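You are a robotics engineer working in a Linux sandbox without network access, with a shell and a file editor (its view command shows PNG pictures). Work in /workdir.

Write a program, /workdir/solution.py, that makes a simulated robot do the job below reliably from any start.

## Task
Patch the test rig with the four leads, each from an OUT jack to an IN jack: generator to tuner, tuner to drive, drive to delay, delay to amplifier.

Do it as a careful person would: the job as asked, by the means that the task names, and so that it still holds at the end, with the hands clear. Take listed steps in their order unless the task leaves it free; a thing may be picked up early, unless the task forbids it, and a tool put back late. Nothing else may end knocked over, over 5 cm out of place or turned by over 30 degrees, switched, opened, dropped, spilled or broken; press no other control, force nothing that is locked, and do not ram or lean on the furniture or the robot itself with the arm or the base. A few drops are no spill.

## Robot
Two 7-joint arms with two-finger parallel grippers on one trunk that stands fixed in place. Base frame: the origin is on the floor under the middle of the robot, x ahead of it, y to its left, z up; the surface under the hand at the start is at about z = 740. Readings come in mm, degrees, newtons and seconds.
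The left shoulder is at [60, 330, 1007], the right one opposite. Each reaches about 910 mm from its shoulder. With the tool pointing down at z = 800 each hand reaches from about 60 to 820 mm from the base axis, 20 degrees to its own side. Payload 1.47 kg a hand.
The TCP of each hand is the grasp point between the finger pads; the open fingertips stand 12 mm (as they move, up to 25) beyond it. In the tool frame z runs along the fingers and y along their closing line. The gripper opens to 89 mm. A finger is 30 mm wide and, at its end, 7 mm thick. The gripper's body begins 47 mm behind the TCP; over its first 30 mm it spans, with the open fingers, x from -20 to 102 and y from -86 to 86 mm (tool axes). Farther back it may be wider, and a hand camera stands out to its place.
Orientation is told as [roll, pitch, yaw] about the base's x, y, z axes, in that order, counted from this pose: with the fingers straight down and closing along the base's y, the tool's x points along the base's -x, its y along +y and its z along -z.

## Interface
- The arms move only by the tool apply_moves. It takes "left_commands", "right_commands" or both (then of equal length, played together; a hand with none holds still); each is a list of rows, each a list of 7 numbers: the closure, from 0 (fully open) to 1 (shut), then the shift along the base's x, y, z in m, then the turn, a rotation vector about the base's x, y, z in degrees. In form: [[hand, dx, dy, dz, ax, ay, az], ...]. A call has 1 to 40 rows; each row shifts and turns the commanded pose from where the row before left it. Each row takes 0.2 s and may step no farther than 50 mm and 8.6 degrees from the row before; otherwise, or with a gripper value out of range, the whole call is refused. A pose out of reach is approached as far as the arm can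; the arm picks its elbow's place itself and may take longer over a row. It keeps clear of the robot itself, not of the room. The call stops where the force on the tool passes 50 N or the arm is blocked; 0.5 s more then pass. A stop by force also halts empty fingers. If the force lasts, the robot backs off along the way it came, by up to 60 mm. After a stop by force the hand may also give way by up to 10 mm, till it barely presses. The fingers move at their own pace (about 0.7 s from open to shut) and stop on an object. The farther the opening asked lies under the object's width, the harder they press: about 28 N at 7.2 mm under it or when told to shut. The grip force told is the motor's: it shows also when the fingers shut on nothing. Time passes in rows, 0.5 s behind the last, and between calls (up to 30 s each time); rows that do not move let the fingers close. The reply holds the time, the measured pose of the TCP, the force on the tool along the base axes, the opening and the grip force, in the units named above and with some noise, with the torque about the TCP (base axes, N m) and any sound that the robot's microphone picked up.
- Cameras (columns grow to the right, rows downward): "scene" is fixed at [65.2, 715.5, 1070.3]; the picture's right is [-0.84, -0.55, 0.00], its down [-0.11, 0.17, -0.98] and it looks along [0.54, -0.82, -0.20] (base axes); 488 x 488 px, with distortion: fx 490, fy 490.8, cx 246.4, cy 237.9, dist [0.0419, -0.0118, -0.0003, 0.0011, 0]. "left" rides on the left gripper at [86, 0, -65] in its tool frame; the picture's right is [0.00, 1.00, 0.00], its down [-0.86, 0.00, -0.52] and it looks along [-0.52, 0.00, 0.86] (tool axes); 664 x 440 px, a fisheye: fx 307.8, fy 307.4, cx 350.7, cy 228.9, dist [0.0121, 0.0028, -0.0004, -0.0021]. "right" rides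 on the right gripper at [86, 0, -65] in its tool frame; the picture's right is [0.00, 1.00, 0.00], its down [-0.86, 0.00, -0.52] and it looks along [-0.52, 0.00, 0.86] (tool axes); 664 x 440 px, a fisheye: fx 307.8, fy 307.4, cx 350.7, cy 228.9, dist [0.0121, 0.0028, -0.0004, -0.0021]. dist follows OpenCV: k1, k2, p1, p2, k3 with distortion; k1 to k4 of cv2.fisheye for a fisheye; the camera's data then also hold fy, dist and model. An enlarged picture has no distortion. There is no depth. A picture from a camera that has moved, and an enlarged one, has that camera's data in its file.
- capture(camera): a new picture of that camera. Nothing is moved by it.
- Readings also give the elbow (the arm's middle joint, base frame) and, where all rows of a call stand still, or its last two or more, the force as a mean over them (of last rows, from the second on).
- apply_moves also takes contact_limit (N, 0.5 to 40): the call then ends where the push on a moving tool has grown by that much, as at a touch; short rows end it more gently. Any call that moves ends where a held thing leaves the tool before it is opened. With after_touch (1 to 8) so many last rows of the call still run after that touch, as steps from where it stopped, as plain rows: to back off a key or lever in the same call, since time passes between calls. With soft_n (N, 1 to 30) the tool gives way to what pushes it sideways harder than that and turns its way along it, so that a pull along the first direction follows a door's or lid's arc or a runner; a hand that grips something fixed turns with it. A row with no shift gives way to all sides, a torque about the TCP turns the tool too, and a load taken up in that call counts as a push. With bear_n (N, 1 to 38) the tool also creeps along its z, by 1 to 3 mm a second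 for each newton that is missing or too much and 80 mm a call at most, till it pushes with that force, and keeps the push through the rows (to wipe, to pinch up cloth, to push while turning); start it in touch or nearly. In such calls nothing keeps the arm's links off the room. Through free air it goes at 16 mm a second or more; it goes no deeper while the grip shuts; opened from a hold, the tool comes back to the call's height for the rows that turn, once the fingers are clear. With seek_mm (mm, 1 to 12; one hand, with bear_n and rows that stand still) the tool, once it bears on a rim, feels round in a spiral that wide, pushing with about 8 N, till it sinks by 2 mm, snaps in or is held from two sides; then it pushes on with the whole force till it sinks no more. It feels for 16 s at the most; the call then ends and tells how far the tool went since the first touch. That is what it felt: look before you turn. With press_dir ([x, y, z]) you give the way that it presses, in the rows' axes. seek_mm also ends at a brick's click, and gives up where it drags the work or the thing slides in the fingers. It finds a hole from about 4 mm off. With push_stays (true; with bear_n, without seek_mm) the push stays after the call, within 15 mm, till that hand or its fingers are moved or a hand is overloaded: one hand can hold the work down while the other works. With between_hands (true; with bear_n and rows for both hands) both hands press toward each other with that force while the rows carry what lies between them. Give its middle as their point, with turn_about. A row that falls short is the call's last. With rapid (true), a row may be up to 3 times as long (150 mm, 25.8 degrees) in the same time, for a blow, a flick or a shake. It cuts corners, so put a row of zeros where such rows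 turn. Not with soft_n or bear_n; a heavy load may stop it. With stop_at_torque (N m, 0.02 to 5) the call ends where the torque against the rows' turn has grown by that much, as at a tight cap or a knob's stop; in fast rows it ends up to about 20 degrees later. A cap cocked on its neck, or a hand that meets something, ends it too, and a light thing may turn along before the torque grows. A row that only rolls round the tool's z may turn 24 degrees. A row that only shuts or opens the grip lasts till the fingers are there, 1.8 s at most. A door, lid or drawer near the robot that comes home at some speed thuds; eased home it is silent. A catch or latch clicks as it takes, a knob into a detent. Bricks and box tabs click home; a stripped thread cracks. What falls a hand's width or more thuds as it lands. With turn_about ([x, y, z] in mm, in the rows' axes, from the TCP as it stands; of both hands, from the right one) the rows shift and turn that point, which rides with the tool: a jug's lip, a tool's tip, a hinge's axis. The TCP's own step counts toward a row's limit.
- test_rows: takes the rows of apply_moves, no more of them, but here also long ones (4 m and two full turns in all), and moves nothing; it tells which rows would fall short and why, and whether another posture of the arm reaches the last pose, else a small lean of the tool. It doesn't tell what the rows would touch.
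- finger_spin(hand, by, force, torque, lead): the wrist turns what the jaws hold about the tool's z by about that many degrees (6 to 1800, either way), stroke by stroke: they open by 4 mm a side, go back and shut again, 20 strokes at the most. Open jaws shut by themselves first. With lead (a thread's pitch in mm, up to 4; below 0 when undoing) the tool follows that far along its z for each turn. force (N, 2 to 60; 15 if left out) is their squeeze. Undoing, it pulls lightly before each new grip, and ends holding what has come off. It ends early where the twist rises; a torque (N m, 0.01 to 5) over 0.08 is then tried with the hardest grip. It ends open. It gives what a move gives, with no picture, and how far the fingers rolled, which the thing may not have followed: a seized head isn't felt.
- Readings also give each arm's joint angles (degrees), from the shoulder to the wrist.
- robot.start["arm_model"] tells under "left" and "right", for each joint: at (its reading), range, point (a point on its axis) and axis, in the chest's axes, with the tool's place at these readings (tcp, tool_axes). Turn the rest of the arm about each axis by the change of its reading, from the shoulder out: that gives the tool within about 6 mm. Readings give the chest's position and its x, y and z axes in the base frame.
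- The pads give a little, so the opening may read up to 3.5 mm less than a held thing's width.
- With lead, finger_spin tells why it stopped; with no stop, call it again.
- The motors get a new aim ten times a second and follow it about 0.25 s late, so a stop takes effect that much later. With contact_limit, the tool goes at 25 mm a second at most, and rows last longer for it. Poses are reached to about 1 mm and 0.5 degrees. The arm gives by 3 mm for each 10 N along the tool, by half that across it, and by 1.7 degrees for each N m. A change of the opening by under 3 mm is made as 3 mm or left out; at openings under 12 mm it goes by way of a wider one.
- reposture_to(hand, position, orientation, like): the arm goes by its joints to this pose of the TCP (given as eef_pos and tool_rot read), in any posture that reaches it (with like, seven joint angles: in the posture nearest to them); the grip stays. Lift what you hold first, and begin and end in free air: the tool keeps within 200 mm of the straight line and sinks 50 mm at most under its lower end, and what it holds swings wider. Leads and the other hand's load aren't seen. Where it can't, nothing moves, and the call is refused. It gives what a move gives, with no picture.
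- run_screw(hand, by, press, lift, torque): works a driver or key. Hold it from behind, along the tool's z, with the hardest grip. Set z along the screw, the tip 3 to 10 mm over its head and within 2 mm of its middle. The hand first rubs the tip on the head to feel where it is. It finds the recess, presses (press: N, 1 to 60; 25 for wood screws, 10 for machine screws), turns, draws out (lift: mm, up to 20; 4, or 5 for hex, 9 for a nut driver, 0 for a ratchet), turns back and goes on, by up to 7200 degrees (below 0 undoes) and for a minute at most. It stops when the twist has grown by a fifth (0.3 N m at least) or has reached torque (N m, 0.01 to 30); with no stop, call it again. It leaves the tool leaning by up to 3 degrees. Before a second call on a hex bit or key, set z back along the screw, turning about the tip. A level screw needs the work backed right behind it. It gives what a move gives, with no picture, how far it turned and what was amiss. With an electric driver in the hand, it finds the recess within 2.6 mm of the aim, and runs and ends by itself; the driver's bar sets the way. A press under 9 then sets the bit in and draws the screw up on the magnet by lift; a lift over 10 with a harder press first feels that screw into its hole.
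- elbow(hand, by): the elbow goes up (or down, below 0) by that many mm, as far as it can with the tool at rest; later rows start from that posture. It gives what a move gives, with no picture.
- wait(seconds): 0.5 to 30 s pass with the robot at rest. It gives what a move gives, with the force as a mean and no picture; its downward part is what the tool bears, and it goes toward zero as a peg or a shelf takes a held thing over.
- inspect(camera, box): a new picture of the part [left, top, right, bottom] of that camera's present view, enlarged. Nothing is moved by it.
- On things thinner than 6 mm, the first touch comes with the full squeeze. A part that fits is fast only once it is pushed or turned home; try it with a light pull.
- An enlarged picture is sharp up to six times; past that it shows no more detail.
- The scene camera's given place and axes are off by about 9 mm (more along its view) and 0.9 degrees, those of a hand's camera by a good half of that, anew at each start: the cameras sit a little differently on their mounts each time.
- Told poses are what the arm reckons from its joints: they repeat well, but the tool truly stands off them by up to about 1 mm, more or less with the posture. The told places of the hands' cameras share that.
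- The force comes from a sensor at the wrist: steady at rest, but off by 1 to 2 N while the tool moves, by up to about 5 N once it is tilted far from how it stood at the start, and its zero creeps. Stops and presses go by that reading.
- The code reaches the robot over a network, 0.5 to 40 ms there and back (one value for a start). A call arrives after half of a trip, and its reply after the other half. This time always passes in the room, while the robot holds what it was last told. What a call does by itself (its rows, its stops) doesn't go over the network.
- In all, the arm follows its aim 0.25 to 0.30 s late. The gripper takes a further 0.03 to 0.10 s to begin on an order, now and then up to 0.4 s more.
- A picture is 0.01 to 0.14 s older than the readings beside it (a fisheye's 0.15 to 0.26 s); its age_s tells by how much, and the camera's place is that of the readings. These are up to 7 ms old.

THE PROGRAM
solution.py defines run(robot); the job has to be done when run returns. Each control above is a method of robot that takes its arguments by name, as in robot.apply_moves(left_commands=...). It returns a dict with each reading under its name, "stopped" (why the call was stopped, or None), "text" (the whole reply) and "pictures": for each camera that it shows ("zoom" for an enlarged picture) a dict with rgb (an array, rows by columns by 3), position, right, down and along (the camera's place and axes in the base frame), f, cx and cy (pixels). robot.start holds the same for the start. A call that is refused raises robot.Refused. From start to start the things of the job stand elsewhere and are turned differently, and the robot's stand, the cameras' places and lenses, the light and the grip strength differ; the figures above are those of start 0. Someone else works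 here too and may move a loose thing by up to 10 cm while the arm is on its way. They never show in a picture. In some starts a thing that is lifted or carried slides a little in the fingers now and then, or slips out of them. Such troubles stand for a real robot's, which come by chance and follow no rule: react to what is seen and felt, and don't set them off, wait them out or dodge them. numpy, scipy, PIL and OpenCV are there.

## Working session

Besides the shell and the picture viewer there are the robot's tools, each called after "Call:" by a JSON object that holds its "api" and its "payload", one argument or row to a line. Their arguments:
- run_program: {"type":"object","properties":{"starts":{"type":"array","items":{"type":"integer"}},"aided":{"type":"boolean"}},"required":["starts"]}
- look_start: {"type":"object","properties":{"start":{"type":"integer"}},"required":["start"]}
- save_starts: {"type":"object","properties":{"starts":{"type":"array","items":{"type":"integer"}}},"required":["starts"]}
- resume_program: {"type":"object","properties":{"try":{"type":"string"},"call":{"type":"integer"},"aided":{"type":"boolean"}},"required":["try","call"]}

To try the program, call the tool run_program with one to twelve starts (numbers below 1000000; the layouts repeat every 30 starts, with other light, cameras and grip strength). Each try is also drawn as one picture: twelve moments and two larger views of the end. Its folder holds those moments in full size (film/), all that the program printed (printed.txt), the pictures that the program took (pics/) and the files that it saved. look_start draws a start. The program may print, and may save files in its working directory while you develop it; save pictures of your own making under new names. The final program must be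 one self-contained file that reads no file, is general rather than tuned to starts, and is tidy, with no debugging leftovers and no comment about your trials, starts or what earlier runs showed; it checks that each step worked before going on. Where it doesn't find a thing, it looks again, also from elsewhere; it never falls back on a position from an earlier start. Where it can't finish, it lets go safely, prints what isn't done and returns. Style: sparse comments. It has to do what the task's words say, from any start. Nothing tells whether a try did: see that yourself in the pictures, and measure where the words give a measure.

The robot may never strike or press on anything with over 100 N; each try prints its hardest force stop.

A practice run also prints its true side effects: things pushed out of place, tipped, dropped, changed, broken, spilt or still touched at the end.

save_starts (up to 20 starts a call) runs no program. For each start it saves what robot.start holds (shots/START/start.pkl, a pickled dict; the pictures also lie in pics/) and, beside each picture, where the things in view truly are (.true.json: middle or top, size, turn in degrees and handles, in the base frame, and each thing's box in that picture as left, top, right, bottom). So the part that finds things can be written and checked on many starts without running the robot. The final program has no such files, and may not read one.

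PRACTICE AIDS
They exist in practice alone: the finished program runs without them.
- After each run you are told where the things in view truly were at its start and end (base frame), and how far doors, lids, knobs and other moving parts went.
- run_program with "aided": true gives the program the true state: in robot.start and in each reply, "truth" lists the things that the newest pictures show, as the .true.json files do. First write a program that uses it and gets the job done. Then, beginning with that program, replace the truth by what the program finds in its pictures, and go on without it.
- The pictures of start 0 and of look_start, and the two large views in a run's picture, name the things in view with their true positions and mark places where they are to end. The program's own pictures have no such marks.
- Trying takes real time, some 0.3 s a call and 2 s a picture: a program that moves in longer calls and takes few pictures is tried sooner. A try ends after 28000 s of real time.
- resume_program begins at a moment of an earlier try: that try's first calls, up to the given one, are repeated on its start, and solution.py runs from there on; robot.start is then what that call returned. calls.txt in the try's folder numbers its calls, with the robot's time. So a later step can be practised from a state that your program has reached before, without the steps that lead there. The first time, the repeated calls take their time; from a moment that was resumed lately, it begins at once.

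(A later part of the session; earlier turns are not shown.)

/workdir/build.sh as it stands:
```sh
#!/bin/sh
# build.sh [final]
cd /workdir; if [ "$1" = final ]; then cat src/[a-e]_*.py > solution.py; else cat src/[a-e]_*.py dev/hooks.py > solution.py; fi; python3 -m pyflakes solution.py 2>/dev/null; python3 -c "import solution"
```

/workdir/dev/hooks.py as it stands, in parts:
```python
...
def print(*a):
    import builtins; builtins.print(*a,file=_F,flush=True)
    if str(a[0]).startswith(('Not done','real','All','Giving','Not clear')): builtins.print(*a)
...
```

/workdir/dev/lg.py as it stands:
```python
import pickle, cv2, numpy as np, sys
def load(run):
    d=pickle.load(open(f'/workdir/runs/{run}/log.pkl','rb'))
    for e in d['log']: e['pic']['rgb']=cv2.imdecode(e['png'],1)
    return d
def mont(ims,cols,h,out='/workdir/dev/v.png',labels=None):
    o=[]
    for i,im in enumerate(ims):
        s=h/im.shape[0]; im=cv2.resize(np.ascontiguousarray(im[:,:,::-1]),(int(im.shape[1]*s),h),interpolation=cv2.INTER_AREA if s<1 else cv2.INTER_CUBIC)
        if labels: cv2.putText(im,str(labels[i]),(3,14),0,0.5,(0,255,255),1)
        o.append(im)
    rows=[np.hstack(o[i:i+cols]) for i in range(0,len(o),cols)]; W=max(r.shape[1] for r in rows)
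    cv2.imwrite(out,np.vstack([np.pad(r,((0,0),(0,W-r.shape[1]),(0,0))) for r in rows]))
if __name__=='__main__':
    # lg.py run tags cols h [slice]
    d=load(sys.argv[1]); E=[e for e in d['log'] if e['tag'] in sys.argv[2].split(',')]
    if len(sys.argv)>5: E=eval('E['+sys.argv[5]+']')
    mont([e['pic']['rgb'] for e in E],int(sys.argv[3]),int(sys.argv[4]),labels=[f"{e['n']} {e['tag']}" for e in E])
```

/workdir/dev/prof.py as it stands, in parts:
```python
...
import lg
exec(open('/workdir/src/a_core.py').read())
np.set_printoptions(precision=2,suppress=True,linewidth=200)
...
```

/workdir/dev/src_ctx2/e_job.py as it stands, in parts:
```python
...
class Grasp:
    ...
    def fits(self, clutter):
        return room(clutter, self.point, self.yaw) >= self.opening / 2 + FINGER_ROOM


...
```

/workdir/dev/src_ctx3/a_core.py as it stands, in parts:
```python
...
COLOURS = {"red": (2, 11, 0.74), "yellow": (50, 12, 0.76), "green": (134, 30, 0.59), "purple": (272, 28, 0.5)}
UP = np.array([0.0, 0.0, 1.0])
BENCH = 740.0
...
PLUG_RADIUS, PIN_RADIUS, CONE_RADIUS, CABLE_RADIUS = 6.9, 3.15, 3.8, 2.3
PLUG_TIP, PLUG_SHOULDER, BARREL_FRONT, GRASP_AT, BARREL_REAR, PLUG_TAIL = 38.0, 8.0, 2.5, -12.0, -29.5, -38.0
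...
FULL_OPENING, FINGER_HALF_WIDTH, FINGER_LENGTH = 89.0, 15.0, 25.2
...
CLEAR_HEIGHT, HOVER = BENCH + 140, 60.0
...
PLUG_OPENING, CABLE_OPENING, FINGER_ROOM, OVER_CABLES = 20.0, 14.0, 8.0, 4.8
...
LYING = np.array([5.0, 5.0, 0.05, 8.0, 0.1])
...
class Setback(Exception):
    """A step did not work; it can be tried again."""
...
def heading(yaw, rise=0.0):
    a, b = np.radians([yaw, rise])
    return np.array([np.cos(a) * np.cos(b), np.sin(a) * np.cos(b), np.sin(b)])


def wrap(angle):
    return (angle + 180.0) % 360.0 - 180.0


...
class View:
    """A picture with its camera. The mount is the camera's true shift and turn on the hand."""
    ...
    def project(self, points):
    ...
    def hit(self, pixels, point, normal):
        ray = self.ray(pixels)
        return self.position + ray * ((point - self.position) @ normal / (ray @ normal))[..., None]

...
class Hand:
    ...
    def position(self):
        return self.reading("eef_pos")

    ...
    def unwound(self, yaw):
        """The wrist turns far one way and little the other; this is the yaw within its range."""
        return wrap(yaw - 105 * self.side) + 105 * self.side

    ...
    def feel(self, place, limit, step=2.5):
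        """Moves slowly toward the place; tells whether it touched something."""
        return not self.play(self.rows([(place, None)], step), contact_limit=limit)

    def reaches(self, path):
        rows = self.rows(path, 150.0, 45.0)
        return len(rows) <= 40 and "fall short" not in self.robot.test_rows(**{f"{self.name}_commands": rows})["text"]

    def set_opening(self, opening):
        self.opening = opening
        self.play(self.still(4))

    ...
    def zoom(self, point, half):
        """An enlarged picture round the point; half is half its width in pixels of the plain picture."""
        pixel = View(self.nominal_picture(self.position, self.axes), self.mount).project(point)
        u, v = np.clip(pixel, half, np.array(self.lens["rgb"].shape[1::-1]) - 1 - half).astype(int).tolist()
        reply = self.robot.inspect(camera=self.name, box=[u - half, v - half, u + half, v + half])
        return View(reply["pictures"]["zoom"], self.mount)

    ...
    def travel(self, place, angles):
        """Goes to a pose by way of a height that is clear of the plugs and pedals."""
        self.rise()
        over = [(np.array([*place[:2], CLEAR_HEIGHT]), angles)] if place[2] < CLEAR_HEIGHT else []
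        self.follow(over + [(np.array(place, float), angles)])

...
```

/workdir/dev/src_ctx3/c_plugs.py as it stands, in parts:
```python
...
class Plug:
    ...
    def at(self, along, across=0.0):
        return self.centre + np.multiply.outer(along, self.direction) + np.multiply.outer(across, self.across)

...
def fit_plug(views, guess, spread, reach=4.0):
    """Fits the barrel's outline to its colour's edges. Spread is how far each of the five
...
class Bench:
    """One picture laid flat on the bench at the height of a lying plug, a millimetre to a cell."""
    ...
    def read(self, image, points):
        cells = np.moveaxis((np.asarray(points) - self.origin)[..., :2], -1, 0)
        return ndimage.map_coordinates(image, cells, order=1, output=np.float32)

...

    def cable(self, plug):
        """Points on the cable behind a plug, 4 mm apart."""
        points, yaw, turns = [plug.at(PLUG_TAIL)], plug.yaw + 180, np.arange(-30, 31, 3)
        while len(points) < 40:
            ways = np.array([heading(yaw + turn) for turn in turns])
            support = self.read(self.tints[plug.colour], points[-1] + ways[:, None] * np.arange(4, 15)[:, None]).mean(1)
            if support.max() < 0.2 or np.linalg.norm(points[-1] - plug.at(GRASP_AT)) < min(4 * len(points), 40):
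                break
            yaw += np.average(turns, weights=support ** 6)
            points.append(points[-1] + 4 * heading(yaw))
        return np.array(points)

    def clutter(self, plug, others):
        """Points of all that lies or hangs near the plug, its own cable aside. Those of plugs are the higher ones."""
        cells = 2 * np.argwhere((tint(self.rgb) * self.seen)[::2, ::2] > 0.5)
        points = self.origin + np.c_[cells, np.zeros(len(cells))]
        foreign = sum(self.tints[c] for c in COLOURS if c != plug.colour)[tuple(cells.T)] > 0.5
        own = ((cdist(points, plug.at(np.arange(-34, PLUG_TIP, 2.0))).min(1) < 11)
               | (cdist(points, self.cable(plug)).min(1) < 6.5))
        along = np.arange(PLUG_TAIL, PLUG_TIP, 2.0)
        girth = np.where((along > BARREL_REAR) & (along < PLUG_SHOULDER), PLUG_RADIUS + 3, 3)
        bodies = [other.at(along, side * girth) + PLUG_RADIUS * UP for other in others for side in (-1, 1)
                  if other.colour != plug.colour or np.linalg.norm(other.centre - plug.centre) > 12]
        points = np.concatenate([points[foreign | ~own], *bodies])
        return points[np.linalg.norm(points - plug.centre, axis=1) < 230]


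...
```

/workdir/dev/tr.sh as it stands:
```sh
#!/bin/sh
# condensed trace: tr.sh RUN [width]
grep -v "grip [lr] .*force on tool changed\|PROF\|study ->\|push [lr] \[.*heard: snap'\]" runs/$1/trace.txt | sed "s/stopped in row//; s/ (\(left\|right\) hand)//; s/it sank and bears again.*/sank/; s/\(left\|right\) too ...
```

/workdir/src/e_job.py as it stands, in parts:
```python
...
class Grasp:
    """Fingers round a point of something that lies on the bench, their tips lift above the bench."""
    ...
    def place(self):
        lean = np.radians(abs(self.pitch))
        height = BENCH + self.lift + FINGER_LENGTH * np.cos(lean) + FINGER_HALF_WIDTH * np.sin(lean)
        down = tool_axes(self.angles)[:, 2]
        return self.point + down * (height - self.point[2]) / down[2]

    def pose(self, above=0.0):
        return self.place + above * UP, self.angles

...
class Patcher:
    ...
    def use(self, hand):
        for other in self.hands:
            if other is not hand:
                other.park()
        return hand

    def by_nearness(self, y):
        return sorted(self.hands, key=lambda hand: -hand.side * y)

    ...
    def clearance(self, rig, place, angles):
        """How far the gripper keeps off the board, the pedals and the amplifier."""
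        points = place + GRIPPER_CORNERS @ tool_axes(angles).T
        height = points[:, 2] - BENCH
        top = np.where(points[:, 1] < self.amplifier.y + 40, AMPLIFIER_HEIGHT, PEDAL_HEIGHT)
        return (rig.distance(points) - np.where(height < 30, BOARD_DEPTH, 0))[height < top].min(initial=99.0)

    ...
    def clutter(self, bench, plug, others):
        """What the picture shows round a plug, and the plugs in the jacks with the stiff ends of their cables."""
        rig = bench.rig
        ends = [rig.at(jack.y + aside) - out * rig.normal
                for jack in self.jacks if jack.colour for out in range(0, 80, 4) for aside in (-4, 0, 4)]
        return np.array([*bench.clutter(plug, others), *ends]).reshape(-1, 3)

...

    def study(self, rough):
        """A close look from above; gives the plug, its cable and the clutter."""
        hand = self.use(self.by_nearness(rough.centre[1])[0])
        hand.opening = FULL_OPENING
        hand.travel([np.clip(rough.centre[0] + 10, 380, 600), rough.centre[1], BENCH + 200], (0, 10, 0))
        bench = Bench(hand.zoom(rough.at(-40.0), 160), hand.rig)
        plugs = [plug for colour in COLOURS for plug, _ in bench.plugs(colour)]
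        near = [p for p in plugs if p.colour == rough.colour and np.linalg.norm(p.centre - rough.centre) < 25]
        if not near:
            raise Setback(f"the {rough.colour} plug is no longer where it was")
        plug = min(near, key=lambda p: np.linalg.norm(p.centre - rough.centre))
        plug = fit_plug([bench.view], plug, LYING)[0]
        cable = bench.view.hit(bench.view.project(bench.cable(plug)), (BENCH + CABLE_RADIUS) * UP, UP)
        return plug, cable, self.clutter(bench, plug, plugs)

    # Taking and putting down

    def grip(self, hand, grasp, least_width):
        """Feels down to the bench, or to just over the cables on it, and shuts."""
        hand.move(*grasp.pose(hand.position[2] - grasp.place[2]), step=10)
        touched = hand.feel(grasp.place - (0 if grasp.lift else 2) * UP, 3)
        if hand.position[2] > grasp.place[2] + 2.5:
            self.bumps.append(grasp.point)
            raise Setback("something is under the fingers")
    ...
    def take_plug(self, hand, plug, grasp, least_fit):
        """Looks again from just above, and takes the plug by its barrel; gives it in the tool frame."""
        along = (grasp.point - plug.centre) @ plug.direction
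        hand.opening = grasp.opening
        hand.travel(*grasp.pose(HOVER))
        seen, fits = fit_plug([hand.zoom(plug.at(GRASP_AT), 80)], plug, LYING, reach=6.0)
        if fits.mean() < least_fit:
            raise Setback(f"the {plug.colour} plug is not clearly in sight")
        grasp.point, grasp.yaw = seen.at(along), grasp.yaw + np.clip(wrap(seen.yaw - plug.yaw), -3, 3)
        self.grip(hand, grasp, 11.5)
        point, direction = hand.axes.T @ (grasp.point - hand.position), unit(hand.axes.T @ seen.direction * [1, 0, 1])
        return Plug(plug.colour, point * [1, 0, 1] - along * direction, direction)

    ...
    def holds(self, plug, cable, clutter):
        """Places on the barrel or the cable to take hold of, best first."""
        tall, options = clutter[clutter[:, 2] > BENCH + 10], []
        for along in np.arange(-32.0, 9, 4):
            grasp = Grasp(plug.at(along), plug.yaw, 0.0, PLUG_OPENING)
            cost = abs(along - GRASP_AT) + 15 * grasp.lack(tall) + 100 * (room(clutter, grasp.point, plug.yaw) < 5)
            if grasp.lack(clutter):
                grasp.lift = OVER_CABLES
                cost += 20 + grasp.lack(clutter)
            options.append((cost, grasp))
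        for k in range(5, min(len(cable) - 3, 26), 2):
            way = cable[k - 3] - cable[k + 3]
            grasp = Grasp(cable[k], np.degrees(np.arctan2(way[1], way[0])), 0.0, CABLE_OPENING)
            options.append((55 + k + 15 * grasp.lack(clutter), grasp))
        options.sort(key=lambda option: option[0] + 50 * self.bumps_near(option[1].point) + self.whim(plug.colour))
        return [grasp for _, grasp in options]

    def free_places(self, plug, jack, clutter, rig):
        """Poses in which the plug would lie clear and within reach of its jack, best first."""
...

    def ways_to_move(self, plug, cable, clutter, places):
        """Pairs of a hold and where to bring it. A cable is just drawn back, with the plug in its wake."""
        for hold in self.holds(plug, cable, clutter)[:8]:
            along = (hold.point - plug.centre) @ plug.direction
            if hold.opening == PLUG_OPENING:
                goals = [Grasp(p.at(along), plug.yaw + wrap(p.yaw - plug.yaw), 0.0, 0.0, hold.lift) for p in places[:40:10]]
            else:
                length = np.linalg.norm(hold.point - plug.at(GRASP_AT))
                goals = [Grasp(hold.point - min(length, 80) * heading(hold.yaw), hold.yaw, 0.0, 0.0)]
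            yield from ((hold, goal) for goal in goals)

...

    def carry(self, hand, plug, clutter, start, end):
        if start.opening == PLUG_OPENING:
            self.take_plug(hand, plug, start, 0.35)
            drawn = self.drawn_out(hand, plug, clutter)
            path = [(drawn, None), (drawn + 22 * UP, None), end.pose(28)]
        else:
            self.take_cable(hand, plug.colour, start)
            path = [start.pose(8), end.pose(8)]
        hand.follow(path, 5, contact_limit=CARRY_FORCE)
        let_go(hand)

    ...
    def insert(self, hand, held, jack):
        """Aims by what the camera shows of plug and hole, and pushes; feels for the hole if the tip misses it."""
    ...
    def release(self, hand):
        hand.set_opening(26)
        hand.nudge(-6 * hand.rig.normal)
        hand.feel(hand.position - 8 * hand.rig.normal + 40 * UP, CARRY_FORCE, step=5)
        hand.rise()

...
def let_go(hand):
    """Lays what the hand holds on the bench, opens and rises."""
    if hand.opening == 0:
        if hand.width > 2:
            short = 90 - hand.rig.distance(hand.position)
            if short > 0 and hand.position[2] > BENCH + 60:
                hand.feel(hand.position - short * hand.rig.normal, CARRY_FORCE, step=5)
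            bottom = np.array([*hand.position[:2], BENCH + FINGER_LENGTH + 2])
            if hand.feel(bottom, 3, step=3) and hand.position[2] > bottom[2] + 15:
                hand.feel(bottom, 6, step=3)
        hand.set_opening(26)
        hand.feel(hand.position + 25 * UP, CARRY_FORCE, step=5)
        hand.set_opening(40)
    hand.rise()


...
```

Call:
{"api": "resume_program", "payload": {
  "try": "020_start44",
  "call": 348
}}

```text
start 44: the program ran to its end; ended at 675 s after 220 calls; force stops 0; side effects: none; picture: runs/025_start44/film.png
truly, at the start (base frame, mm): red patch lead middle [485.0, 157.0, 745.0]; red plug middle [596.0, 216.0, 747.0], turned -79.0 degrees; red plug middle [606.0, 145.0, 747.0], turned -79.0 degrees; yellow patch lead middle [505.0, 65.0, 744.0]; yellow plug middle [629.0, 66.0, 747.0], turned -104.0 degrees; yellow plug middle [610.0, -1.0, 747.0], turned -106.0 degrees; green patch lead middle [465.0, -73.0, 743.0]; green plug middle [587.0, -58.0, 747.0], turned -99.0 degrees; green plug middle [576.0, -127.0, 747.0], turned -99.0 degrees; purple patch lead middle [479.0, -203.0, 743.0]; purple plug middle [600.0, -181.0, 747.0], turned -96.0 degrees; purple plug middle [593.0, -251.0, 747.0], turned -96.0 degrees; cedar brace middle [520.0, 341.0, 745.0], turned 0.0 degrees; cedar brace middle [520.0, 383.0, 745.0], turned 0.0 degrees; cedar brace middle [600.0, 341.0, 745.0], turned 0.0 degrees; finger brace middle [520.0, 425.0, 746.0], turned 0.0 degrees
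truly, at the end (base frame, mm): red patch lead middle [510.0, 148.0, 745.0]; red plug middle [618.0, 218.0, 747.0], turned -77.0 degrees; red plug middle [626.0, 146.0, 747.0], turned -63.0 degrees; yellow patch lead middle [581.0, 60.0, 764.0]; yellow plug middle [692.0, 130.0, 788.0], turned -90.0 degrees; yellow plug middle [692.0, -18.0, 788.0], turned -90.0 degrees; green patch lead middle [581.0, 4.0, 767.0]; green plug middle [692.0, 90.0, 788.0], turned -90.0 degrees; green plug middle [692.0, -86.0, 788.0], turned -90.0 degrees; purple patch lead middle [577.0, -165.0, 765.0]; purple plug middle [692.0, -126.0, 788.0], turned -90.0 degrees; purple plug middle [692.0, -208.0, 788.0], turned -90.0 degrees; cedar brace middle [600.0, 341.0, 745.0], turned 0.0 degrees; cedar brace middle [520.0, 341.0, 745.0], turned 0.0 degrees; cedar brace middle [600.0, 383.0, 745.0], turned 0.0 degrees; cedar brace middle [520.0, 383.0, 745.0], turned 0.0 degrees
589.0 212.9 -6.5 [-33.9, 40.9, 51.9, 107.8, -49.3, 43.9, -137.1]
590.0 221.0 0.9 [-34.0, 40.8, 51.3, 107.8, -49.5, 44.2, -136.9]
591.1 216.3 -6.9 [-34.0, 40.9, 51.7, 107.8, -49.4, 44.0, -137.1]
592.2 217.6 0.6 [-33.8, 40.8, 51.4, 107.8, -49.6, 44.2, -136.8]
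593.2 220.4 -3.7 [-34.1, 40.9, 51.4, 107.8, -49.4, 44.1, -137.1]
594.3 215.3 -0.6 [-33.7, 40.8, 51.6, 107.8, -49.5, 44.2, -136.9]
595.4 220.5 -3.0 [-34.1, 40.9, 51.4, 107.8, -49.4, 44.1, -137.1]
596.5 219.5 -0.3 [-33.9, 40.8, 51.3, 107.8, -49.6, 44.2, -136.8]
597.5 217.1 -6.2 [-34.1, 41.0, 51.6, 107.8, -49.4, 44.0, -137.2]
598.6 221.4 0.5 [-34.0, 40.8, 51.3, 107.8, -49.5, 44.2, -136.9]
599.7 215.1 -1.8 [-33.8, 40.9, 51.6, 107.8, -49.5, 44.1, -137.0]
600.8 221.0 -1.6 [-34.2, 40.9, 51.4, 107.8, -49.4, 44.1, -137.1]
601.9 217.4 -0.1 [-33.8, 40.8, 51.4, 107.8, -49.6, 44.2, -136.8]
602.9 218.8 -2.4 [-34.1, 40.9, 51.5, 107.8, -49.4, 44.0, -137.2]
604.0 220.2 0.4 [-33.9, 40.8, 51.3, 107.8, -49.5, 44.2, -136.9]
605.1 214.3 -2.1 [-33.9, 40.9, 51.8, 107.8, -49.4, 44.0, -137.1]
606.1 221.2 -2.3 [-34.2, 40.9, 51.4, 107.8, -49.4, 44.1, -137.1]
607.2 220.0 0.4 [-33.9, 40.8, 51.3, 107.8, -49.6, 44.2, -136.9]
608.3 215.9 -6.9 [-34.0, 41.0, 51.7, 107.8, -49.3, 44.0, -137.2]
609.4 222.4 0.6 [-34.2, 40.9, 51.3, 107.8, -49.4, 44.1, -137.1]
610.4 214.4 -1.3 [-33.8, 40.8, 51.7, 107.8, -49.5, 44.1, -136.9]
611.5 219.4 -1.8 [-34.1, 40.9, 51.5, 107.8, -49.4, 44.0, -137.2]
612.6 222.0 0.6 [-34.1, 40.9, 51.2, 107.8, -49.5, 44.1, -137.0]
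613.6 221.9 0.9 [-34.1, 40.8, 51.2, 107.8, -49.5, 44.2, -137.0]
x-30 ptp y 11.0 F 9.6 [-38.4, 37.4, 54.3, 114.9, -50.1, 41.5, -134.8]
z-35 ptp y 0.1 F 0.1 [-34.8, 40.8, 49.5, 114.6, -54.7, 38.6, -131.5]
open ptp y 0.0 F 0.1 [-34.8, 40.8, 49.5, 114.6, -54.7, 38.6, -131.5]
up ptp y 0.0 F 0.0 [-39.3, 35.5, 55.7, 114.9, -47.8, 42.8, -136.2]
```

```bash
cd /workdir && cat > solution.py <<'E'
import numpy as np, time
def run(robot):
    def amp(label):
        o=[robot.wait(seconds=0.5+0.037*i) for i in range(7)]
        print(label,'ptp y %.1f F %.1f'%(np.ptp([r['left_eef_pos'][1] for r in o]),np.ptp([r['left_force'][1] for r in o])),o[-1]['left_eef_pos'],o[-1]['left_joint angles'],o[-1]['left_mean force'])
    def mv(x,y,z,n=4): robot.apply_moves(left_commands=[[1,x/n/1000,y/n/1000,z/n/1000,0,0,0]]*n+[[1,0,0,0,0,0,0]]*3); amp(str((x,y,z)))
    mv(-15,0,0);mv(0,0,15);mv(0,0,15);mv(0,0,-30);mv(0,-20,0);mv(0,40,0);mv(0,-20,0);mv(0,0,-12);mv(0,0,-12);mv(0,0,24);mv(15,0,0)
    for by in(30,-30,-30,-30,60):
        robot.elbow(hand='left',by=by); amp('elbow %d'%by)
        mv(0,20,0,1);mv(0,-20,0,1)
E
```

```text
(no output)
```

Call:
{"api": "resume_program", "payload": {
  "try": "020_start44",
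  "call": 348
}}

```text
start 44: the program ran to its end; ended at 832 s after 208 calls; force stops 0; side effects: red patch a is still touched; picture: runs/026_start44/film.png
truly, at the start (base frame, mm): red patch lead middle [485.0, 157.0, 745.0]; red plug middle [596.0, 216.0, 747.0], turned -79.0 degrees; red plug middle [606.0, 145.0, 747.0], turned -79.0 degrees; yellow patch lead middle [505.0, 65.0, 744.0]; yellow plug middle [629.0, 66.0, 747.0], turned -104.0 degrees; yellow plug middle [610.0, -1.0, 747.0], turned -106.0 degrees; green patch lead middle [465.0, -73.0, 743.0]; green plug middle [587.0, -58.0, 747.0], turned -99.0 degrees; green plug middle [576.0, -127.0, 747.0], turned -99.0 degrees; purple patch lead middle [479.0, -203.0, 743.0]; purple plug middle [600.0, -181.0, 747.0], turned -96.0 degrees; purple plug middle [593.0, -251.0, 747.0], turned -96.0 degrees; cedar brace middle [520.0, 341.0, 745.0], turned 0.0 degrees; cedar brace middle [520.0, 383.0, 745.0], turned 0.0 degrees; cedar brace middle [600.0, 341.0, 745.0], turned 0.0 degrees; finger brace middle [520.0, 425.0, 746.0], turned 0.0 degrees
truly, at the end (base frame, mm): red patch lead middle [527.0, 168.0, 759.0]; red plug middle [648.0, 220.0, 786.0], turned -90.0 degrees; red plug middle [636.0, 129.0, 747.0], turned -78.0 degrees; yellow patch lead middle [581.0, 62.0, 764.0]; yellow plug middle [692.0, 130.0, 788.0], turned -90.0 degrees; yellow plug middle [692.0, -18.0, 788.0], turned -90.0 degrees; green patch lead middle [581.0, 4.0, 768.0]; green plug middle [692.0, 90.0, 788.0], turned -90.0 degrees; green plug middle [692.0, -86.0, 788.0], turned -90.0 degrees; purple patch lead middle [577.0, -165.0, 765.0]; purple plug middle [692.0, -126.0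, 788.0], turned -90.0 degrees; purple plug middle [692.0, -208.0, 788.0], turned -90.0 degrees; cedar brace middle [600.0, 341.0, 745.0], turned 0.0 degrees; cedar brace middle [520.0, 341.0, 745.0], turned 0.0 degrees; cedar brace middle [600.0, 383.0, 745.0], turned 0.0 degrees; bridge plate middle [720.0, 375.0, 755.0], turned -90.0 degrees
[-0.21, -0.32, -0.41]
(0, 40, 0) ptp y 12.5 F 10.1 [617.7, 240.9, 807.5] [-39.0, 38.6, 53.0, 112.4, -49.3, 42.1, -138.2] [-0.03, -3.3, -0.05]
(0, -20, 0) ptp y 0.0 F 0.0 [617.9, 220.4, 807.3] [-35.9, 39.0, 52.5, 111.4, -49.7, 42.8, -135.9] [-0.04, -0.11, -0.36]
(0, 0, -12) ptp y 0.0 F 0.1 [617.9, 220.3, 796.0] [-35.0, 40.0, 51.2, 111.4, -51.0, 41.8, -135.0] [0.22, -0.39, -0.19]
(0, 0, -12) ptp y 0.0 F 0.1 [617.5, 219.9, 783.5] [-33.9, 41.2, 49.7, 111.3, -52.5, 40.7, -134.0] [-0.1, -0.38, -0.23]
(0, 0, 24) ptp y 0.1 F 0.1 [617.5, 219.8, 807.5] [-35.8, 38.7, 52.3, 111.5, -49.4, 42.7, -136.0] [0.2, -0.56, -0.16]
(15, 0, 0) ptp y 0.0 F 0.1 [632.4, 219.8, 807.7] [-34.0, 40.8, 51.4, 107.8, -49.4, 44.2, -137.0] [-0.11, -0.07, -0.44]
elbow 30 ptp y 0.0 F 0.1 [632.4, 219.9, 807.5] [-19.2, 32.3, 33.0, 109.6, -32.1, 36.6, -147.1] [0.03, -0.15, -0.21]
(0, 20, 0) ptp y 13.3 F 9.8 [632.4, 229.8, 809.5] [-21.4, 31.8, 33.9, 110.5, -31.4, 35.8, -149.6] [-0.13, -4.46, 0.39]
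(0, -20, 0) ptp y 0.1 F 0.1 [632.7, 220.1, 807.7] [-19.2, 32.3, 33.1, 109.6, -32.1, 36.6, -147.2] [0.21, -0.42, -0.1]
elbow -30 ptp y 0.0 F 0.2 [632.7, 220.2, 807.8] [-34.1, 40.8, 51.5, 107.8, -49.5, 44.3, -137.0] [0.23, -0.42, -0.04]
(0, 20, 0) ptp y 0.0 F 0.1 [632.6, 239.9, 807.8] [-36.6, 40.3, 51.6, 108.8, -49.1, 43.5, -139.1] [0.25, -0.35, -0.53]
(0, -20, 0) ptp y 0.0 F 0.2 [632.8, 220.2, 807.4] [-34.8, 41.6, 52.5, 107.6, -50.6, 44.8, -136.4] [0.21, -0.4, 0.08]
elbow -30 ptp y 0.1 F 0.1 [632.9, 220.1, 807.5] [-41.2, 49.1, 62.3, 106.5, -60.7, 51.7, -131.6] [-0.09, -0.35, 0.27]
(0, 20, 0) ptp y 0.0 F 0.2 [632.6, 240.1, 807.5] [-43.8, 48.6, 62.5, 107.5, -60.4, 50.9, -133.5] [0.04, 0.01, -0.24]
(0, -20, 0) ptp y 0.0 F 0.2 [632.8, 220.6, 807.3] [-41.0, 48.9, 62.0, 106.6, -60.4, 51.3, -131.7] [0.43, -0.1, -0.48]
elbow -30 ptp y 0.0 F 0.1 [632.9, 220.3, 807.4] [-45.2, 56.8, 70.1, 105.7, -69.0, 58.6, -128.4] [0.19, -0.32, -0.57]
(0, 20, 0) ptp y 0.0 F 0.1 [632.4, 240.3, 808.3] [-47.9, 56.3, 70.3, 106.8, -68.7, 58.0, -130.3] [0.04, 0.04, -0.01]
(0, -20, 0) ptp y 0.1 F 0.2 [632.8, 220.1, 808.0] [-45.1, 56.3, 69.8, 105.8, -68.5, 58.3, -128.6] [-0.12, -0.22, -0.48]
elbow 60 ptp y 0.0 F 0.2 [632.6, 219.7, 807.3] [-32.8, 39.9, 49.7, 107.9, -47.9, 43.3, -137.8] [0.39, -0.06, -0.23]
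(0, 20, 0) ptp y 0.0 F 0.1 [632.4, 239.4, 807.6] [-35.3, 39.3, 49.9, 108.9, -47.5, 42.6, -139.9] [0.17, -0.08, -0.31]
(0, -20, 0) ptp y 0.0 F 0.1 [632.3, 220.1, 807.7] [-32.7, 39.7, 49.6, 108.0, -47.7, 43.2, -137.9] [0.07, -0.23, -0.14]
```

```bash
cd /workdir && head -5 runs/026_start44/printed.txt | cut -c1-170; cat > solution.py <<'E'
import numpy as np, time
def run(robot):
    for h,s in(('left',1),('right',-1)):
        K=h+'_commands'; last=[robot.wait(seconds=0.5)]
        def amp():
            o=[robot.wait(seconds=0.5+0.037*i) for i in range(3)]; last[0]=o[-1]
            return np.ptp([r[h+'_eef_pos'] for r in o],axis=0).max()
        def mv(d,n,rot=(0,0,0)): robot.apply_moves(**{K:[[0.85,*(np.array(d)/n/1000).tolist(),*(np.array(rot)/n).tolist()]]*n+[[0.85,0,0,0,0,0,0]]*2}); return amp()
        mv(np.array([620,220*s,830])-last[0][h+'_eef_pos'],10,(0,-10,0))
        for by in(0,30,30,-30,-30,-30,-30):
            if by: robot.elbow(hand=h,by=by)
            print(h,by,[round(mv((0,d*s,0),n),1) for n in (1,1,2,4,4) for d in(20,-20)],np.round(last[0][h+'_joint angles']))
        mv(np.array([500,380*s,1060])-last[0][h+'_eef_pos'],10,(0,10,0))
E
```

```text
(-15, 0, 0) ptp y 12.2 F 9.2 [617.2, 219.3, 807.5] [-36.3, 39.3, 53.2, 111.4, -50.4, 43.3, -135.4] [-0.09, -3.76, -0.06]
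(0, 0, 15) ptp y 3.4 F 2.8 [617.3, 218.9, 823.3] [-37.5, 37.8, 55.0, 111.2, -48.4, 44.7, -136.6] [-0.03, -0.93, -0.21]
(0, 0, 15) ptp y 0.3 F 0.1 [617.1, 218.6, 837.9] [-38.6, 36.4, 56.7, 111.0, -46.6, 46.0, -137.8] [0.11, 0.06, -0.41]
(0, 0, -30) ptp y 4.0 F 5.7 [617.2, 219.0, 808.1] [-36.1, 39.0, 53.0, 111.4, -50.0, 43.2, -135.5] [-0.06, -1.38, -0.13]
(0, -20, 0) ptp y 0.0 F 0.1 [617.7, 200.0, 807.9] [-33.4, 39.7, 52.6, 110.2, -50.2, 43.8, -133.7] [-0.21, -0.32, -0.41]
```

Call:
{"api": "resume_program", "payload": {
  "try": "020_start44",
  "call": 4
}}

```text
start 44: the program ran to its end; ended at 689 s after 590 calls; force stops 0; side effects: none; picture: runs/027_start44/film.png
truly, at the start (base frame, mm): red patch lead middle [485.0, 157.0, 745.0]; red plug middle [596.0, 216.0, 747.0], turned -79.0 degrees; red plug middle [606.0, 145.0, 747.0], turned -79.0 degrees; yellow patch lead middle [505.0, 65.0, 744.0]; yellow plug middle [629.0, 66.0, 747.0], turned -104.0 degrees; yellow plug middle [610.0, -1.0, 747.0], turned -106.0 degrees; green patch lead middle [465.0, -73.0, 743.0]; green plug middle [587.0, -58.0, 747.0], turned -99.0 degrees; green plug middle [576.0, -127.0, 747.0], turned -99.0 degrees; purple patch lead middle [479.0, -203.0, 743.0]; purple plug middle [600.0, -181.0, 747.0], turned -96.0 degrees; purple plug middle [593.0, -251.0, 747.0], turned -96.0 degrees; cedar brace middle [520.0, 341.0, 745.0], turned 0.0 degrees; cedar brace middle [520.0, 383.0, 745.0], turned 0.0 degrees; cedar brace middle [600.0, 341.0, 745.0], turned 0.0 degrees; finger brace middle [520.0, 425.0, 746.0], turned 0.0 degrees
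truly, at the end (base frame, mm): red patch lead middle [485.0, 157.0, 745.0]; red plug middle [596.0, 216.0, 747.0], turned -79.0 degrees; red plug middle [606.0, 145.0, 747.0], turned -79.0 degrees; yellow patch lead middle [505.0, 65.0, 744.0]; yellow plug middle [629.0, 66.0, 747.0], turned -104.0 degrees; yellow plug middle [610.0, -1.0, 747.0], turned -106.0 degrees; green patch lead middle [465.0, -73.0, 743.0]; green plug middle [587.0, -58.0, 747.0], turned -99.0 degrees; green plug middle [576.0, -127.0, 747.0], turned -99.0 degrees; purple patch lead middle [479.0, -203.0, 743.0]; purple plug middle [600.0, -181.0, 747.0], turned -96.0 degrees; purple plug middle [593.0, -251.0, 747.0], turned -96.0 degrees; cedar brace middle [520.0, 383.0, 745.0], turned 0.0 degrees; cedar brace middle [520.0, 341.0, 745.0], turned 0.0 degrees; finger brace middle [520.0, 425.0, 746.0], turned 0.0 degrees; finger brace middle [520.0, 465.0, 746.0], turned 0.0 degrees
.   57.  111.  -49.   46. -136.]
left -30 [np.float64(0.0), np.float64(0.1), np.float64(0.0), np.float64(0.1), np.float64(0.1), np.float64(0.0), np.float64(0.0), np.float64(0.0), np.float64(0.0), np.float64(0.0)] [ -45.   47.   67.  109.  -59.   53. -131.]
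left -30 [np.float64(0.0), np.float64(0.1), np.float64(0.0), np.float64(0.0), np.float64(0.0), np.float64(0.1), np.float64(0.0), np.float64(0.1), np.float64(0.0), np.float64(0.0)] [ -49.   54.   74.  109.  -67.   60. -128.]
left -30 [np.float64(0.0), np.float64(0.0), np.float64(0.0), np.float64(0.0), np.float64(0.1), np.float64(0.0), np.float64(0.0), np.float64(0.0), np.float64(0.1), np.float64(0.0)] [ -51.   63.   81.  108.  -75.   68. -126.]
left -30 [np.float64(0.0), np.float64(0.1), np.float64(0.0), np.float64(0.1), np.float64(0.1), np.float64(0.0), np.float64(0.1), np.float64(0.0), np.float64(0.0), np.float64(0.0)] [ -52.   69.   85.  108.  -80.   73. -124.]
right 0 [np.float64(0.0), np.float64(0.1), np.float64(0.1), np.float64(0.0), np.float64(0.0), np.float64(0.0), np.float64(0.0), np.float64(0.0), np.float64(0.0), np.float64(0.0)] [ -49.   55.   74.  109.  -67.   60. -128.]
right 30 [np.float64(0.0), np.float64(0.1), np.float64(0.1), np.float64(0.0), np.float64(0.0), np.float64(0.0), np.float64(0.1), np.float64(0.0), np.float64(0.1), np.float64(0.0)] [ -45.   47.   67.  109.  -60.   54. -131.]
right 30 [np.float64(0.0), np.float64(0.0), np.float64(0.0), np.float64(0.1), np.float64(0.1), np.float64(0.0), np.float64(0.0), np.float64(0.0), np.float64(0.0), np.float64(0.0)] [ -39.   39.   57.  110.  -49.   46. -136.]
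right -30 [np.float64(0.1), np.float64(0.0), np.float64(0.1), np.float64(0.0), np.float64(0.0), np.float64(0.0), np.float64(0.0), np.float64(0.0), np.float64(0.0), np.float64(0.0)] [ -45.   47.   67.  109.  -60.   54. -131.]
right -30 [np.float64(0.0), np.float64(0.0), np.float64(0.1), np.float64(0.0), np.float64(0.0), np.float64(0.0), np.float64(0.1), np.float64(0.0), np.float64(0.0), np.float64(0.0)] [ -49.   55.   74.  109.  -67.   60. -128.]
right -30 [np.float64(0.1), np.float64(0.1), np.float64(0.0), np.float64(0.0), np.float64(0.0), np.float64(0.0), np.float64(0.1), np.float64(0.0), np.float64(0.0), np.float64(0.0)] [ -51.   63.   80.  108.  -75.   68. -126.]
right -30 [np.float64(0.0), np.float64(0.1), np.float64(0.0), np.float64(0.0), np.float64(0.1), np.float64(0.1), np.float64(0.0), np.float64(0.1), np.float64(0.0), np.float64(0.0)] [ -52.   70.   85.  108.  -80.   73. -125.]
```

```bash
cd /workdir && python3 - <<'E'
p='src/a_core.py'; s=open(p).read()
s=s.replace('''    def reaches(self, path):''','''    def insist(self, place, within):
        """Feels toward the place, more firmly each time that it is stopped farther off than within."""
        for limit in (3, 8, 20):
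            if not self.feel(place, limit, 3.0) or np.linalg.norm(self.position - place) < within:
                return

    def reaches(self, path):''')
open(p,'w').write(s)

p='src/e_job.py'; s=open(p).read()
old=s[s.index("                hand.feel(hand.position - short"):s.index("        hand.set_opening(26)\n        hand.feel(hand.position + 25")]
s=s.replace(old,'''                hand.insist(hand.position - short * hand.rig.normal, 5)
            hand.insist(np.array([*hand.position[:2], BENCH + FINGER_LENGTH + 2]), 15)
''')
old=s[s.index('    def study(self'):s.index('    # Taking and putting down')]
s=s.replace(old,'''    def study(self, rough):
        """A close look from above, or else from the sides; gives the plug, its cable and the clutter."""
        hand = self.use(self.by_nearness(rough.centre[1])[0])
        hand.opening = FULL_OPENING
        for aside in (0, 80, -80):
            hand.travel([np.clip(rough.centre[0] + 10, 380, 600), rough.centre[1] + aside * hand.side, BENCH + 200], (0, 10, 0))
            bench = Bench(hand.zoom(rough.at(-40.0), 160), hand.rig)
            plugs = [plug for colour in COLOURS for plug, _ in bench.plugs(colour)]
            near = [p for p in plugs if p.colour == rough.colour and np.linalg.norm(p.centre - rough.centre) < 25]
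            if near:
                plug = fit_plug([bench.view], min(near, key=lambda p: np.linalg.norm(p.centre - rough.centre)), LYING)[0]
                cable = bench.view.hit(bench.view.project(bench.cable(plug)), (BENCH + CABLE_RADIUS) * UP, UP)
                return plug, cable, self.clutter(bench, plug, plugs)
        raise Setback(f"the {rough.colour} plug is no longer where it was")

''')
s=s.replace('''        if fits.mean() < least_fit:
            raise''','''        if fits.mean() < least_fit:
            self.bumps.append(grasp.point)
            raise''')
s=s.replace("range(5, min(len(cable) - 3, 26), 2)","range(5, len(cable) - 3, 2)")
old=s[s.index('    def ways_to_move(self'):s.index('    def carry(self')]
s=s.replace(old,'''    def ways_to_move(self, hand, plug, holds, places):
        """Pairs of a hold and where to bring it. A cable is just drawn back, with the plug in its wake."""
        for hold in holds:
            along = (hold.point - plug.centre) @ plug.direction
            if hold.opening == PLUG_OPENING:
                goals = [Grasp(p.at(along), plug.yaw + wrap(p.yaw - plug.yaw), 0.0, 0.0, hold.lift) for p in places[:40:10]]
            else:
                length = np.linalg.norm(hold.point - plug.at(GRASP_AT))
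                goals = [Grasp(hold.point - min(length, 80) * heading(hold.yaw), hold.yaw, 0.0, 0.0)]
            for goal, flip in itertools.product(goals, (0, 180)):
                yaw = hand.unwound(hold.yaw + flip)
                way = replace(hold, yaw=yaw), replace(goal, yaw=yaw + goal.yaw - hold.yaw)
                if all(self.clearance(hand.rig, *g.pose()) > 5 and -60 < hand.side * g.yaw < 260 for g in way):
                    yield way

    def make_room(self, plug, cable, clutter, around, jack):
        """Moves a plug that cannot be plugged in as it lies to a better place."""
        holds = self.holds(plug, cable, clutter)
        places = self.free_places(plug, jack, np.r_[clutter, around], self.hands[0].rig)
        for hand in self.by_nearness(plug.centre[1]):
            for start, end in itertools.islice(self.ways_to_move(self.use(hand), plug, holds, places), 40):
                if hand.reaches([start.pose(CLEAR_HEIGHT - BENCH), start.pose(), end.pose()]):
                    return self.carry(hand, plug, clutter, start, end)
        raise Setback(f"there is no hold on the {plug.colour} lead")

''')
open(p,'w').write(s)
E
python3 dev/resume.py 024_start57 444; sed -n 441,446p runs/024_start57/calls.txt
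```

```text
{'tuner OUT': 'yellow', 'drive IN': 'yellow', 'tuner IN': 'red', 'generator OUT': 'red', 'drive OUT': 'green', 'delay OUT': 'purple', 'amplifier IN': 'purple'}
441 765.7 s apply_moves
442 767.1 s apply_moves
443 767.1 s inspect
444 770.6 s apply_moves
445 772.8 s apply_moves
446 772.9 s capture
```

Call:
{"api": "resume_program", "payload": {
  "try": "024_start57",
  "call": 444,
  "aided": true
}}

```text
start 57: the program ran to its end; ended at 1411 s after 373 calls; force stops 0; side effects: none; picture: runs/028_start57/film.png
truly, at the start (base frame, mm): red patch lead middle [465.0, 164.0, 743.0]; red plug middle [553.0, 250.0, 747.0], turned -62.0 degrees; red plug middle [586.0, 189.0, 747.0], turned -62.0 degrees; yellow patch lead middle [481.0, 36.0, 743.0]; yellow plug middle [582.0, 107.0, 747.0], turned -71.0 degrees; yellow plug middle [605.0, 41.0, 747.0], turned -71.0 degrees; green patch lead middle [514.0, -135.0, 744.0]; green plug middle [634.0, -106.0, 747.0], turned -93.0 degrees; green plug middle [630.0, -174.0, 747.0], turned -94.0 degrees; purple patch lead middle [472.0, -222.0, 745.0]; purple plug middle [591.0, -236.0, 747.0], turned -115.0 degrees; purple plug middle [569.0, -303.0, 747.0], turned -111.0 degrees; cedar brace middle [520.0, 341.0, 745.0], turned 0.0 degrees; cedar brace middle [520.0, 383.0, 745.0], turned 0.0 degrees
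truly, at the end (base frame, mm): red patch lead middle [585.0, 120.0, 767.0]; red plug middle [692.0, 220.0, 788.0], turned -90.0 degrees; red plug middle [692.0, 22.0, 788.0], turned -90.0 degrees; yellow patch lead middle [580.0, 55.0, 764.0]; yellow plug middle [692.0, 130.0, 788.0], turned -90.0 degrees; yellow plug middle [692.0, -18.0, 788.0], turned -90.0 degrees; green patch lead middle [595.0, -22.0, 769.0]; green plug middle [692.0, 90.0, 788.0], turned -89.0 degrees; green plug middle [679.0, -175.0, 748.0], turned -150.0 degrees; purple patch lead middle [584.0, -136.0, 775.0]; purple plug middle [692.0, -126.0, 788.0], turned -90.0 degrees; purple plug middle [692.0, -208.0, 788.0], turned -90.0 degrees; cedar brace middle [520.0, 383.0, 745.0], turned 0.0 degrees; cedar brace middle [520.0, 341.0, 745.0], turned 0.0 degrees; finger brace middle [520.0, 425.0, 746.0], turned 0.0 degrees; finger brace middle [520.0, 465.0, 746.0], turned 0.0 degrees
Not done: drive to delay
real 519 calls 370
```

```bash
cd /workdir && sh dev/tr.sh 028_start57 200 | grep -v nominal | head -8; cat > dev/dbg.py <<'E'
import sys; sys.path.insert(0,'/workdir/dev'); sys.path.insert(0,'/workdir')
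from lg import *
import glob
src=''.join(open(f).read() for f in sorted(glob.glob('/workdir/src/[a-e]_*.py'))); exec(src)
np.set_printoptions(precision=1,suppress=True,linewidth=200)
def entry(run,n):
    d=load(run); e=min(d['log'],key=lambda e:abs(e['n']-n)); h=e['hand']
    return Bench(View(e['pic'],d['mount'][h]),Rig(*d['rig'][h]))
E
python3 - <<'E'
import sys; sys.path.insert(0,'/workdir/dev')
from dbg import *
b=entry('028_start57',8)
p=b.plugs('green')[0][0]; p=fit_plug([b.view],p,LYING)[0]; c=b.cable(p); print(p.centre,p.yaw,len(c),c[::3,:2])
im=b.rgb.copy()
for q in c: cv2.circle(im,tuple((q-b.origin)[1::-1].round().astype(int)),1,(255,255,255))
mont([im[230:480,250:650]],1,700)
E
```

```text
[5] overview -> g[ 679 -177]y-65r40
[5] choose -> (green[ 679.1 -177.]y-65 delay IN@-87)
Trying again: there is no hold on the green lead
[14] overview -> g[ 679 -177]y-65r40
[14] choose -> (green[ 679.1 -176.9]y-65 delay IN@-87)
Trying again: there is no hold on the green lead
[23] overview -> g[ 679 -177]y-65r40
[23] choose -> (green[ 679.1 -176.6]y-65 delay IN@-87)
[ 679.1 -175.6  746.9] -67.27364710874416 7 [[ 664.4 -140.5]
 [ 658.5 -130.1]
 [ 651.1 -120.7]]
```

View /workdir/dev/v.png

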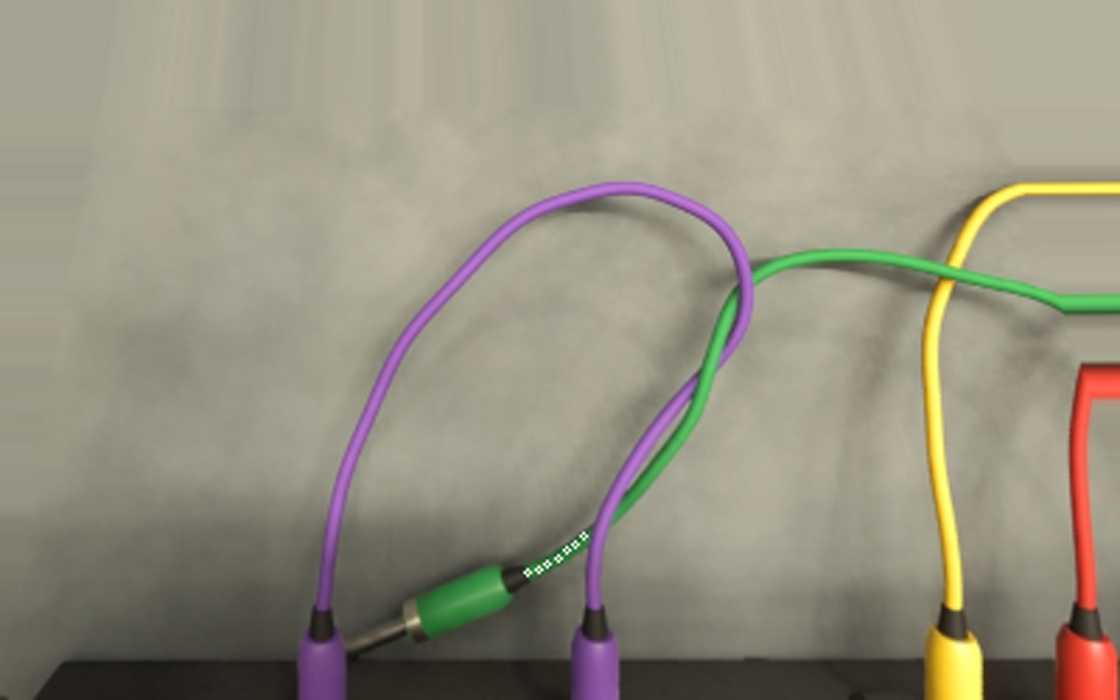

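```bash
cd /workdir && python3 - <<'E'
p='src/c_plugs.py'; s=open(p).read()
old=s[s.index('    def cable(self'):s.index('    def clutter(self')]
s=s.replace(old,'''    def cable(self, plug):
        """Points on the cable behind a plug, 4 mm apart. Where it is covered, it is sought farther on."""
        points, yaw, turns = [plug.at(PLUG_TAIL)], plug.yaw + 180, np.arange(-30, 31, 3)
        while len(points) < 50:
            ways = np.array([heading(yaw + turn) for turn in turns])
            ahead = self.read(self.tints[plug.colour], points[-1] + ways[:, None] * np.arange(4, 32)[:, None])
            near, far = ahead[:, :11].mean(1), ahead[:, 11:].mean(1)
            support = near if near.max() > 0.3 else far
            if support.max() < 0.2 or np.linalg.norm(points[-1] - plug.at(GRASP_AT)) < min(4 * len(points), 40):
                break
            yaw += np.average(turns, weights=support ** 6)
            points.append(points[-1] + 4 * heading(yaw))
        return np.array(points)

''')
open(p,'w').write(s)
E
python3 - <<'E'
import sys; sys.path.insert(0,'/workdir/dev')
from dbg import *
ims=[]
for run,n,col in (('028_start57',8,'green'),('024_start57',298,'green'),('024_start53',489,'green'),('020_start44',411,'red'),('020_start32',409,'green'),('024_start53',281,'yellow')):
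    b=entry(run,n); im=b.rgb.copy()
    for p,_ in b.plugs(col):
        p=fit_plug([b.view],p,LYING)[0]; c=b.cable(p); print(run,p.centre,p.yaw,len(c))
        for q in c: cv2.circle(im,tuple((q-b.origin)[1::-1].round().astype(int)),1,(255,255,255))
    ims.append(im[200:480,250:600])
mont(ims,3,380)
E
```

```text
028_start57 [ 679.1 -175.6  746.9] -67.27364710874416 50
024_start57 [ 653.5 -173.9  746.9] -49.126806799287834 50
024_start53 [631.8  30.6 746.9] -28.43551177043076 50
020_start44 [641.4 112.7 746.9] 4.577608130204504 50
020_start32 [ 596.2 -223.5  746.9] -56.76014963126671 50
024_start53 [602.6 192.1 746.9] 32.621362677622564 50
```

View /workdir/dev/v.png

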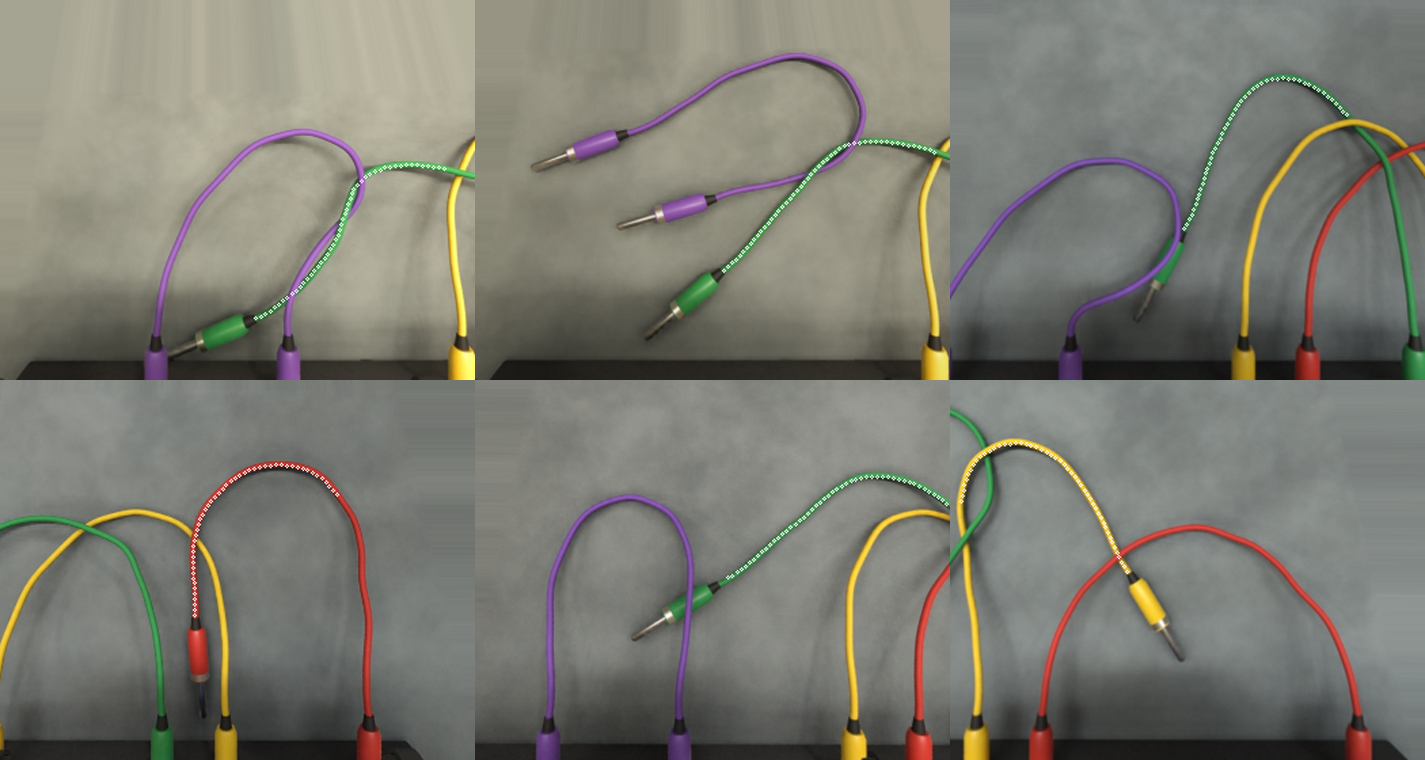

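```bash
cd /workdir && python3 dev/resume.py 024_start57 444
```

```text
{'tuner OUT': 'yellow', 'drive IN': 'yellow', 'tuner IN': 'red', 'generator OUT': 'red', 'drive OUT': 'green', 'delay OUT': 'purple', 'amplifier IN': 'purple'}
```

Call:
{"api": "resume_program", "payload": {
  "try": "024_start57",
  "call": 444,
  "aided": true
}}

```text
start 57: the program ran to its end; ended at 989 s after 119 calls; force stops 0; side effects: none; picture: runs/029_start57/film.png
truly, at the start (base frame, mm): red patch lead middle [465.0, 164.0, 743.0]; red plug middle [553.0, 250.0, 747.0], turned -62.0 degrees; red plug middle [586.0, 189.0, 747.0], turned -62.0 degrees; yellow patch lead middle [481.0, 36.0, 743.0]; yellow plug middle [582.0, 107.0, 747.0], turned -71.0 degrees; yellow plug middle [605.0, 41.0, 747.0], turned -71.0 degrees; green patch lead middle [514.0, -135.0, 744.0]; green plug middle [634.0, -106.0, 747.0], turned -93.0 degrees; green plug middle [630.0, -174.0, 747.0], turned -94.0 degrees; purple patch lead middle [472.0, -222.0, 745.0]; purple plug middle [591.0, -236.0, 747.0], turned -115.0 degrees; purple plug middle [569.0, -303.0, 747.0], turned -111.0 degrees; cedar brace middle [520.0, 341.0, 745.0], turned 0.0 degrees; cedar brace middle [520.0, 383.0, 745.0], turned 0.0 degrees
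truly, at the end (base frame, mm): red patch lead middle [585.0, 120.0, 767.0]; red plug middle [692.0, 220.0, 788.0], turned -90.0 degrees; red plug middle [692.0, 22.0, 788.0], turned -90.0 degrees; yellow patch lead middle [581.0, 60.0, 765.0]; yellow plug middle [692.0, 130.0, 788.0], turned -90.0 degrees; yellow plug middle [692.0, -18.0, 788.0], turned -90.0 degrees; green patch lead middle [581.0, 3.0, 768.0]; green plug middle [692.0, 90.0, 788.0], turned -90.0 degrees; green plug middle [692.0, -86.0, 788.0], turned -90.0 degrees; purple patch lead middle [578.0, -162.0, 764.0]; purple plug middle [692.0, -126.0, 788.0], turned -90.0 degrees; purple plug middle [692.0, -208.0, 788.0], turned -90.0 degrees; cedar brace middle [520.0, 383.0, 745.0], turned 0.0 degrees; cedar brace middle [520.0, 341.0, 745.0], turned 0.0 degrees; finger brace middle [520.0, 425.0, 746.0], turned 0.0 degrees; finger brace middle [520.0, 465.0, 746.0], turned 0.0 degrees
All four leads are patched.
real 283 calls 116
```

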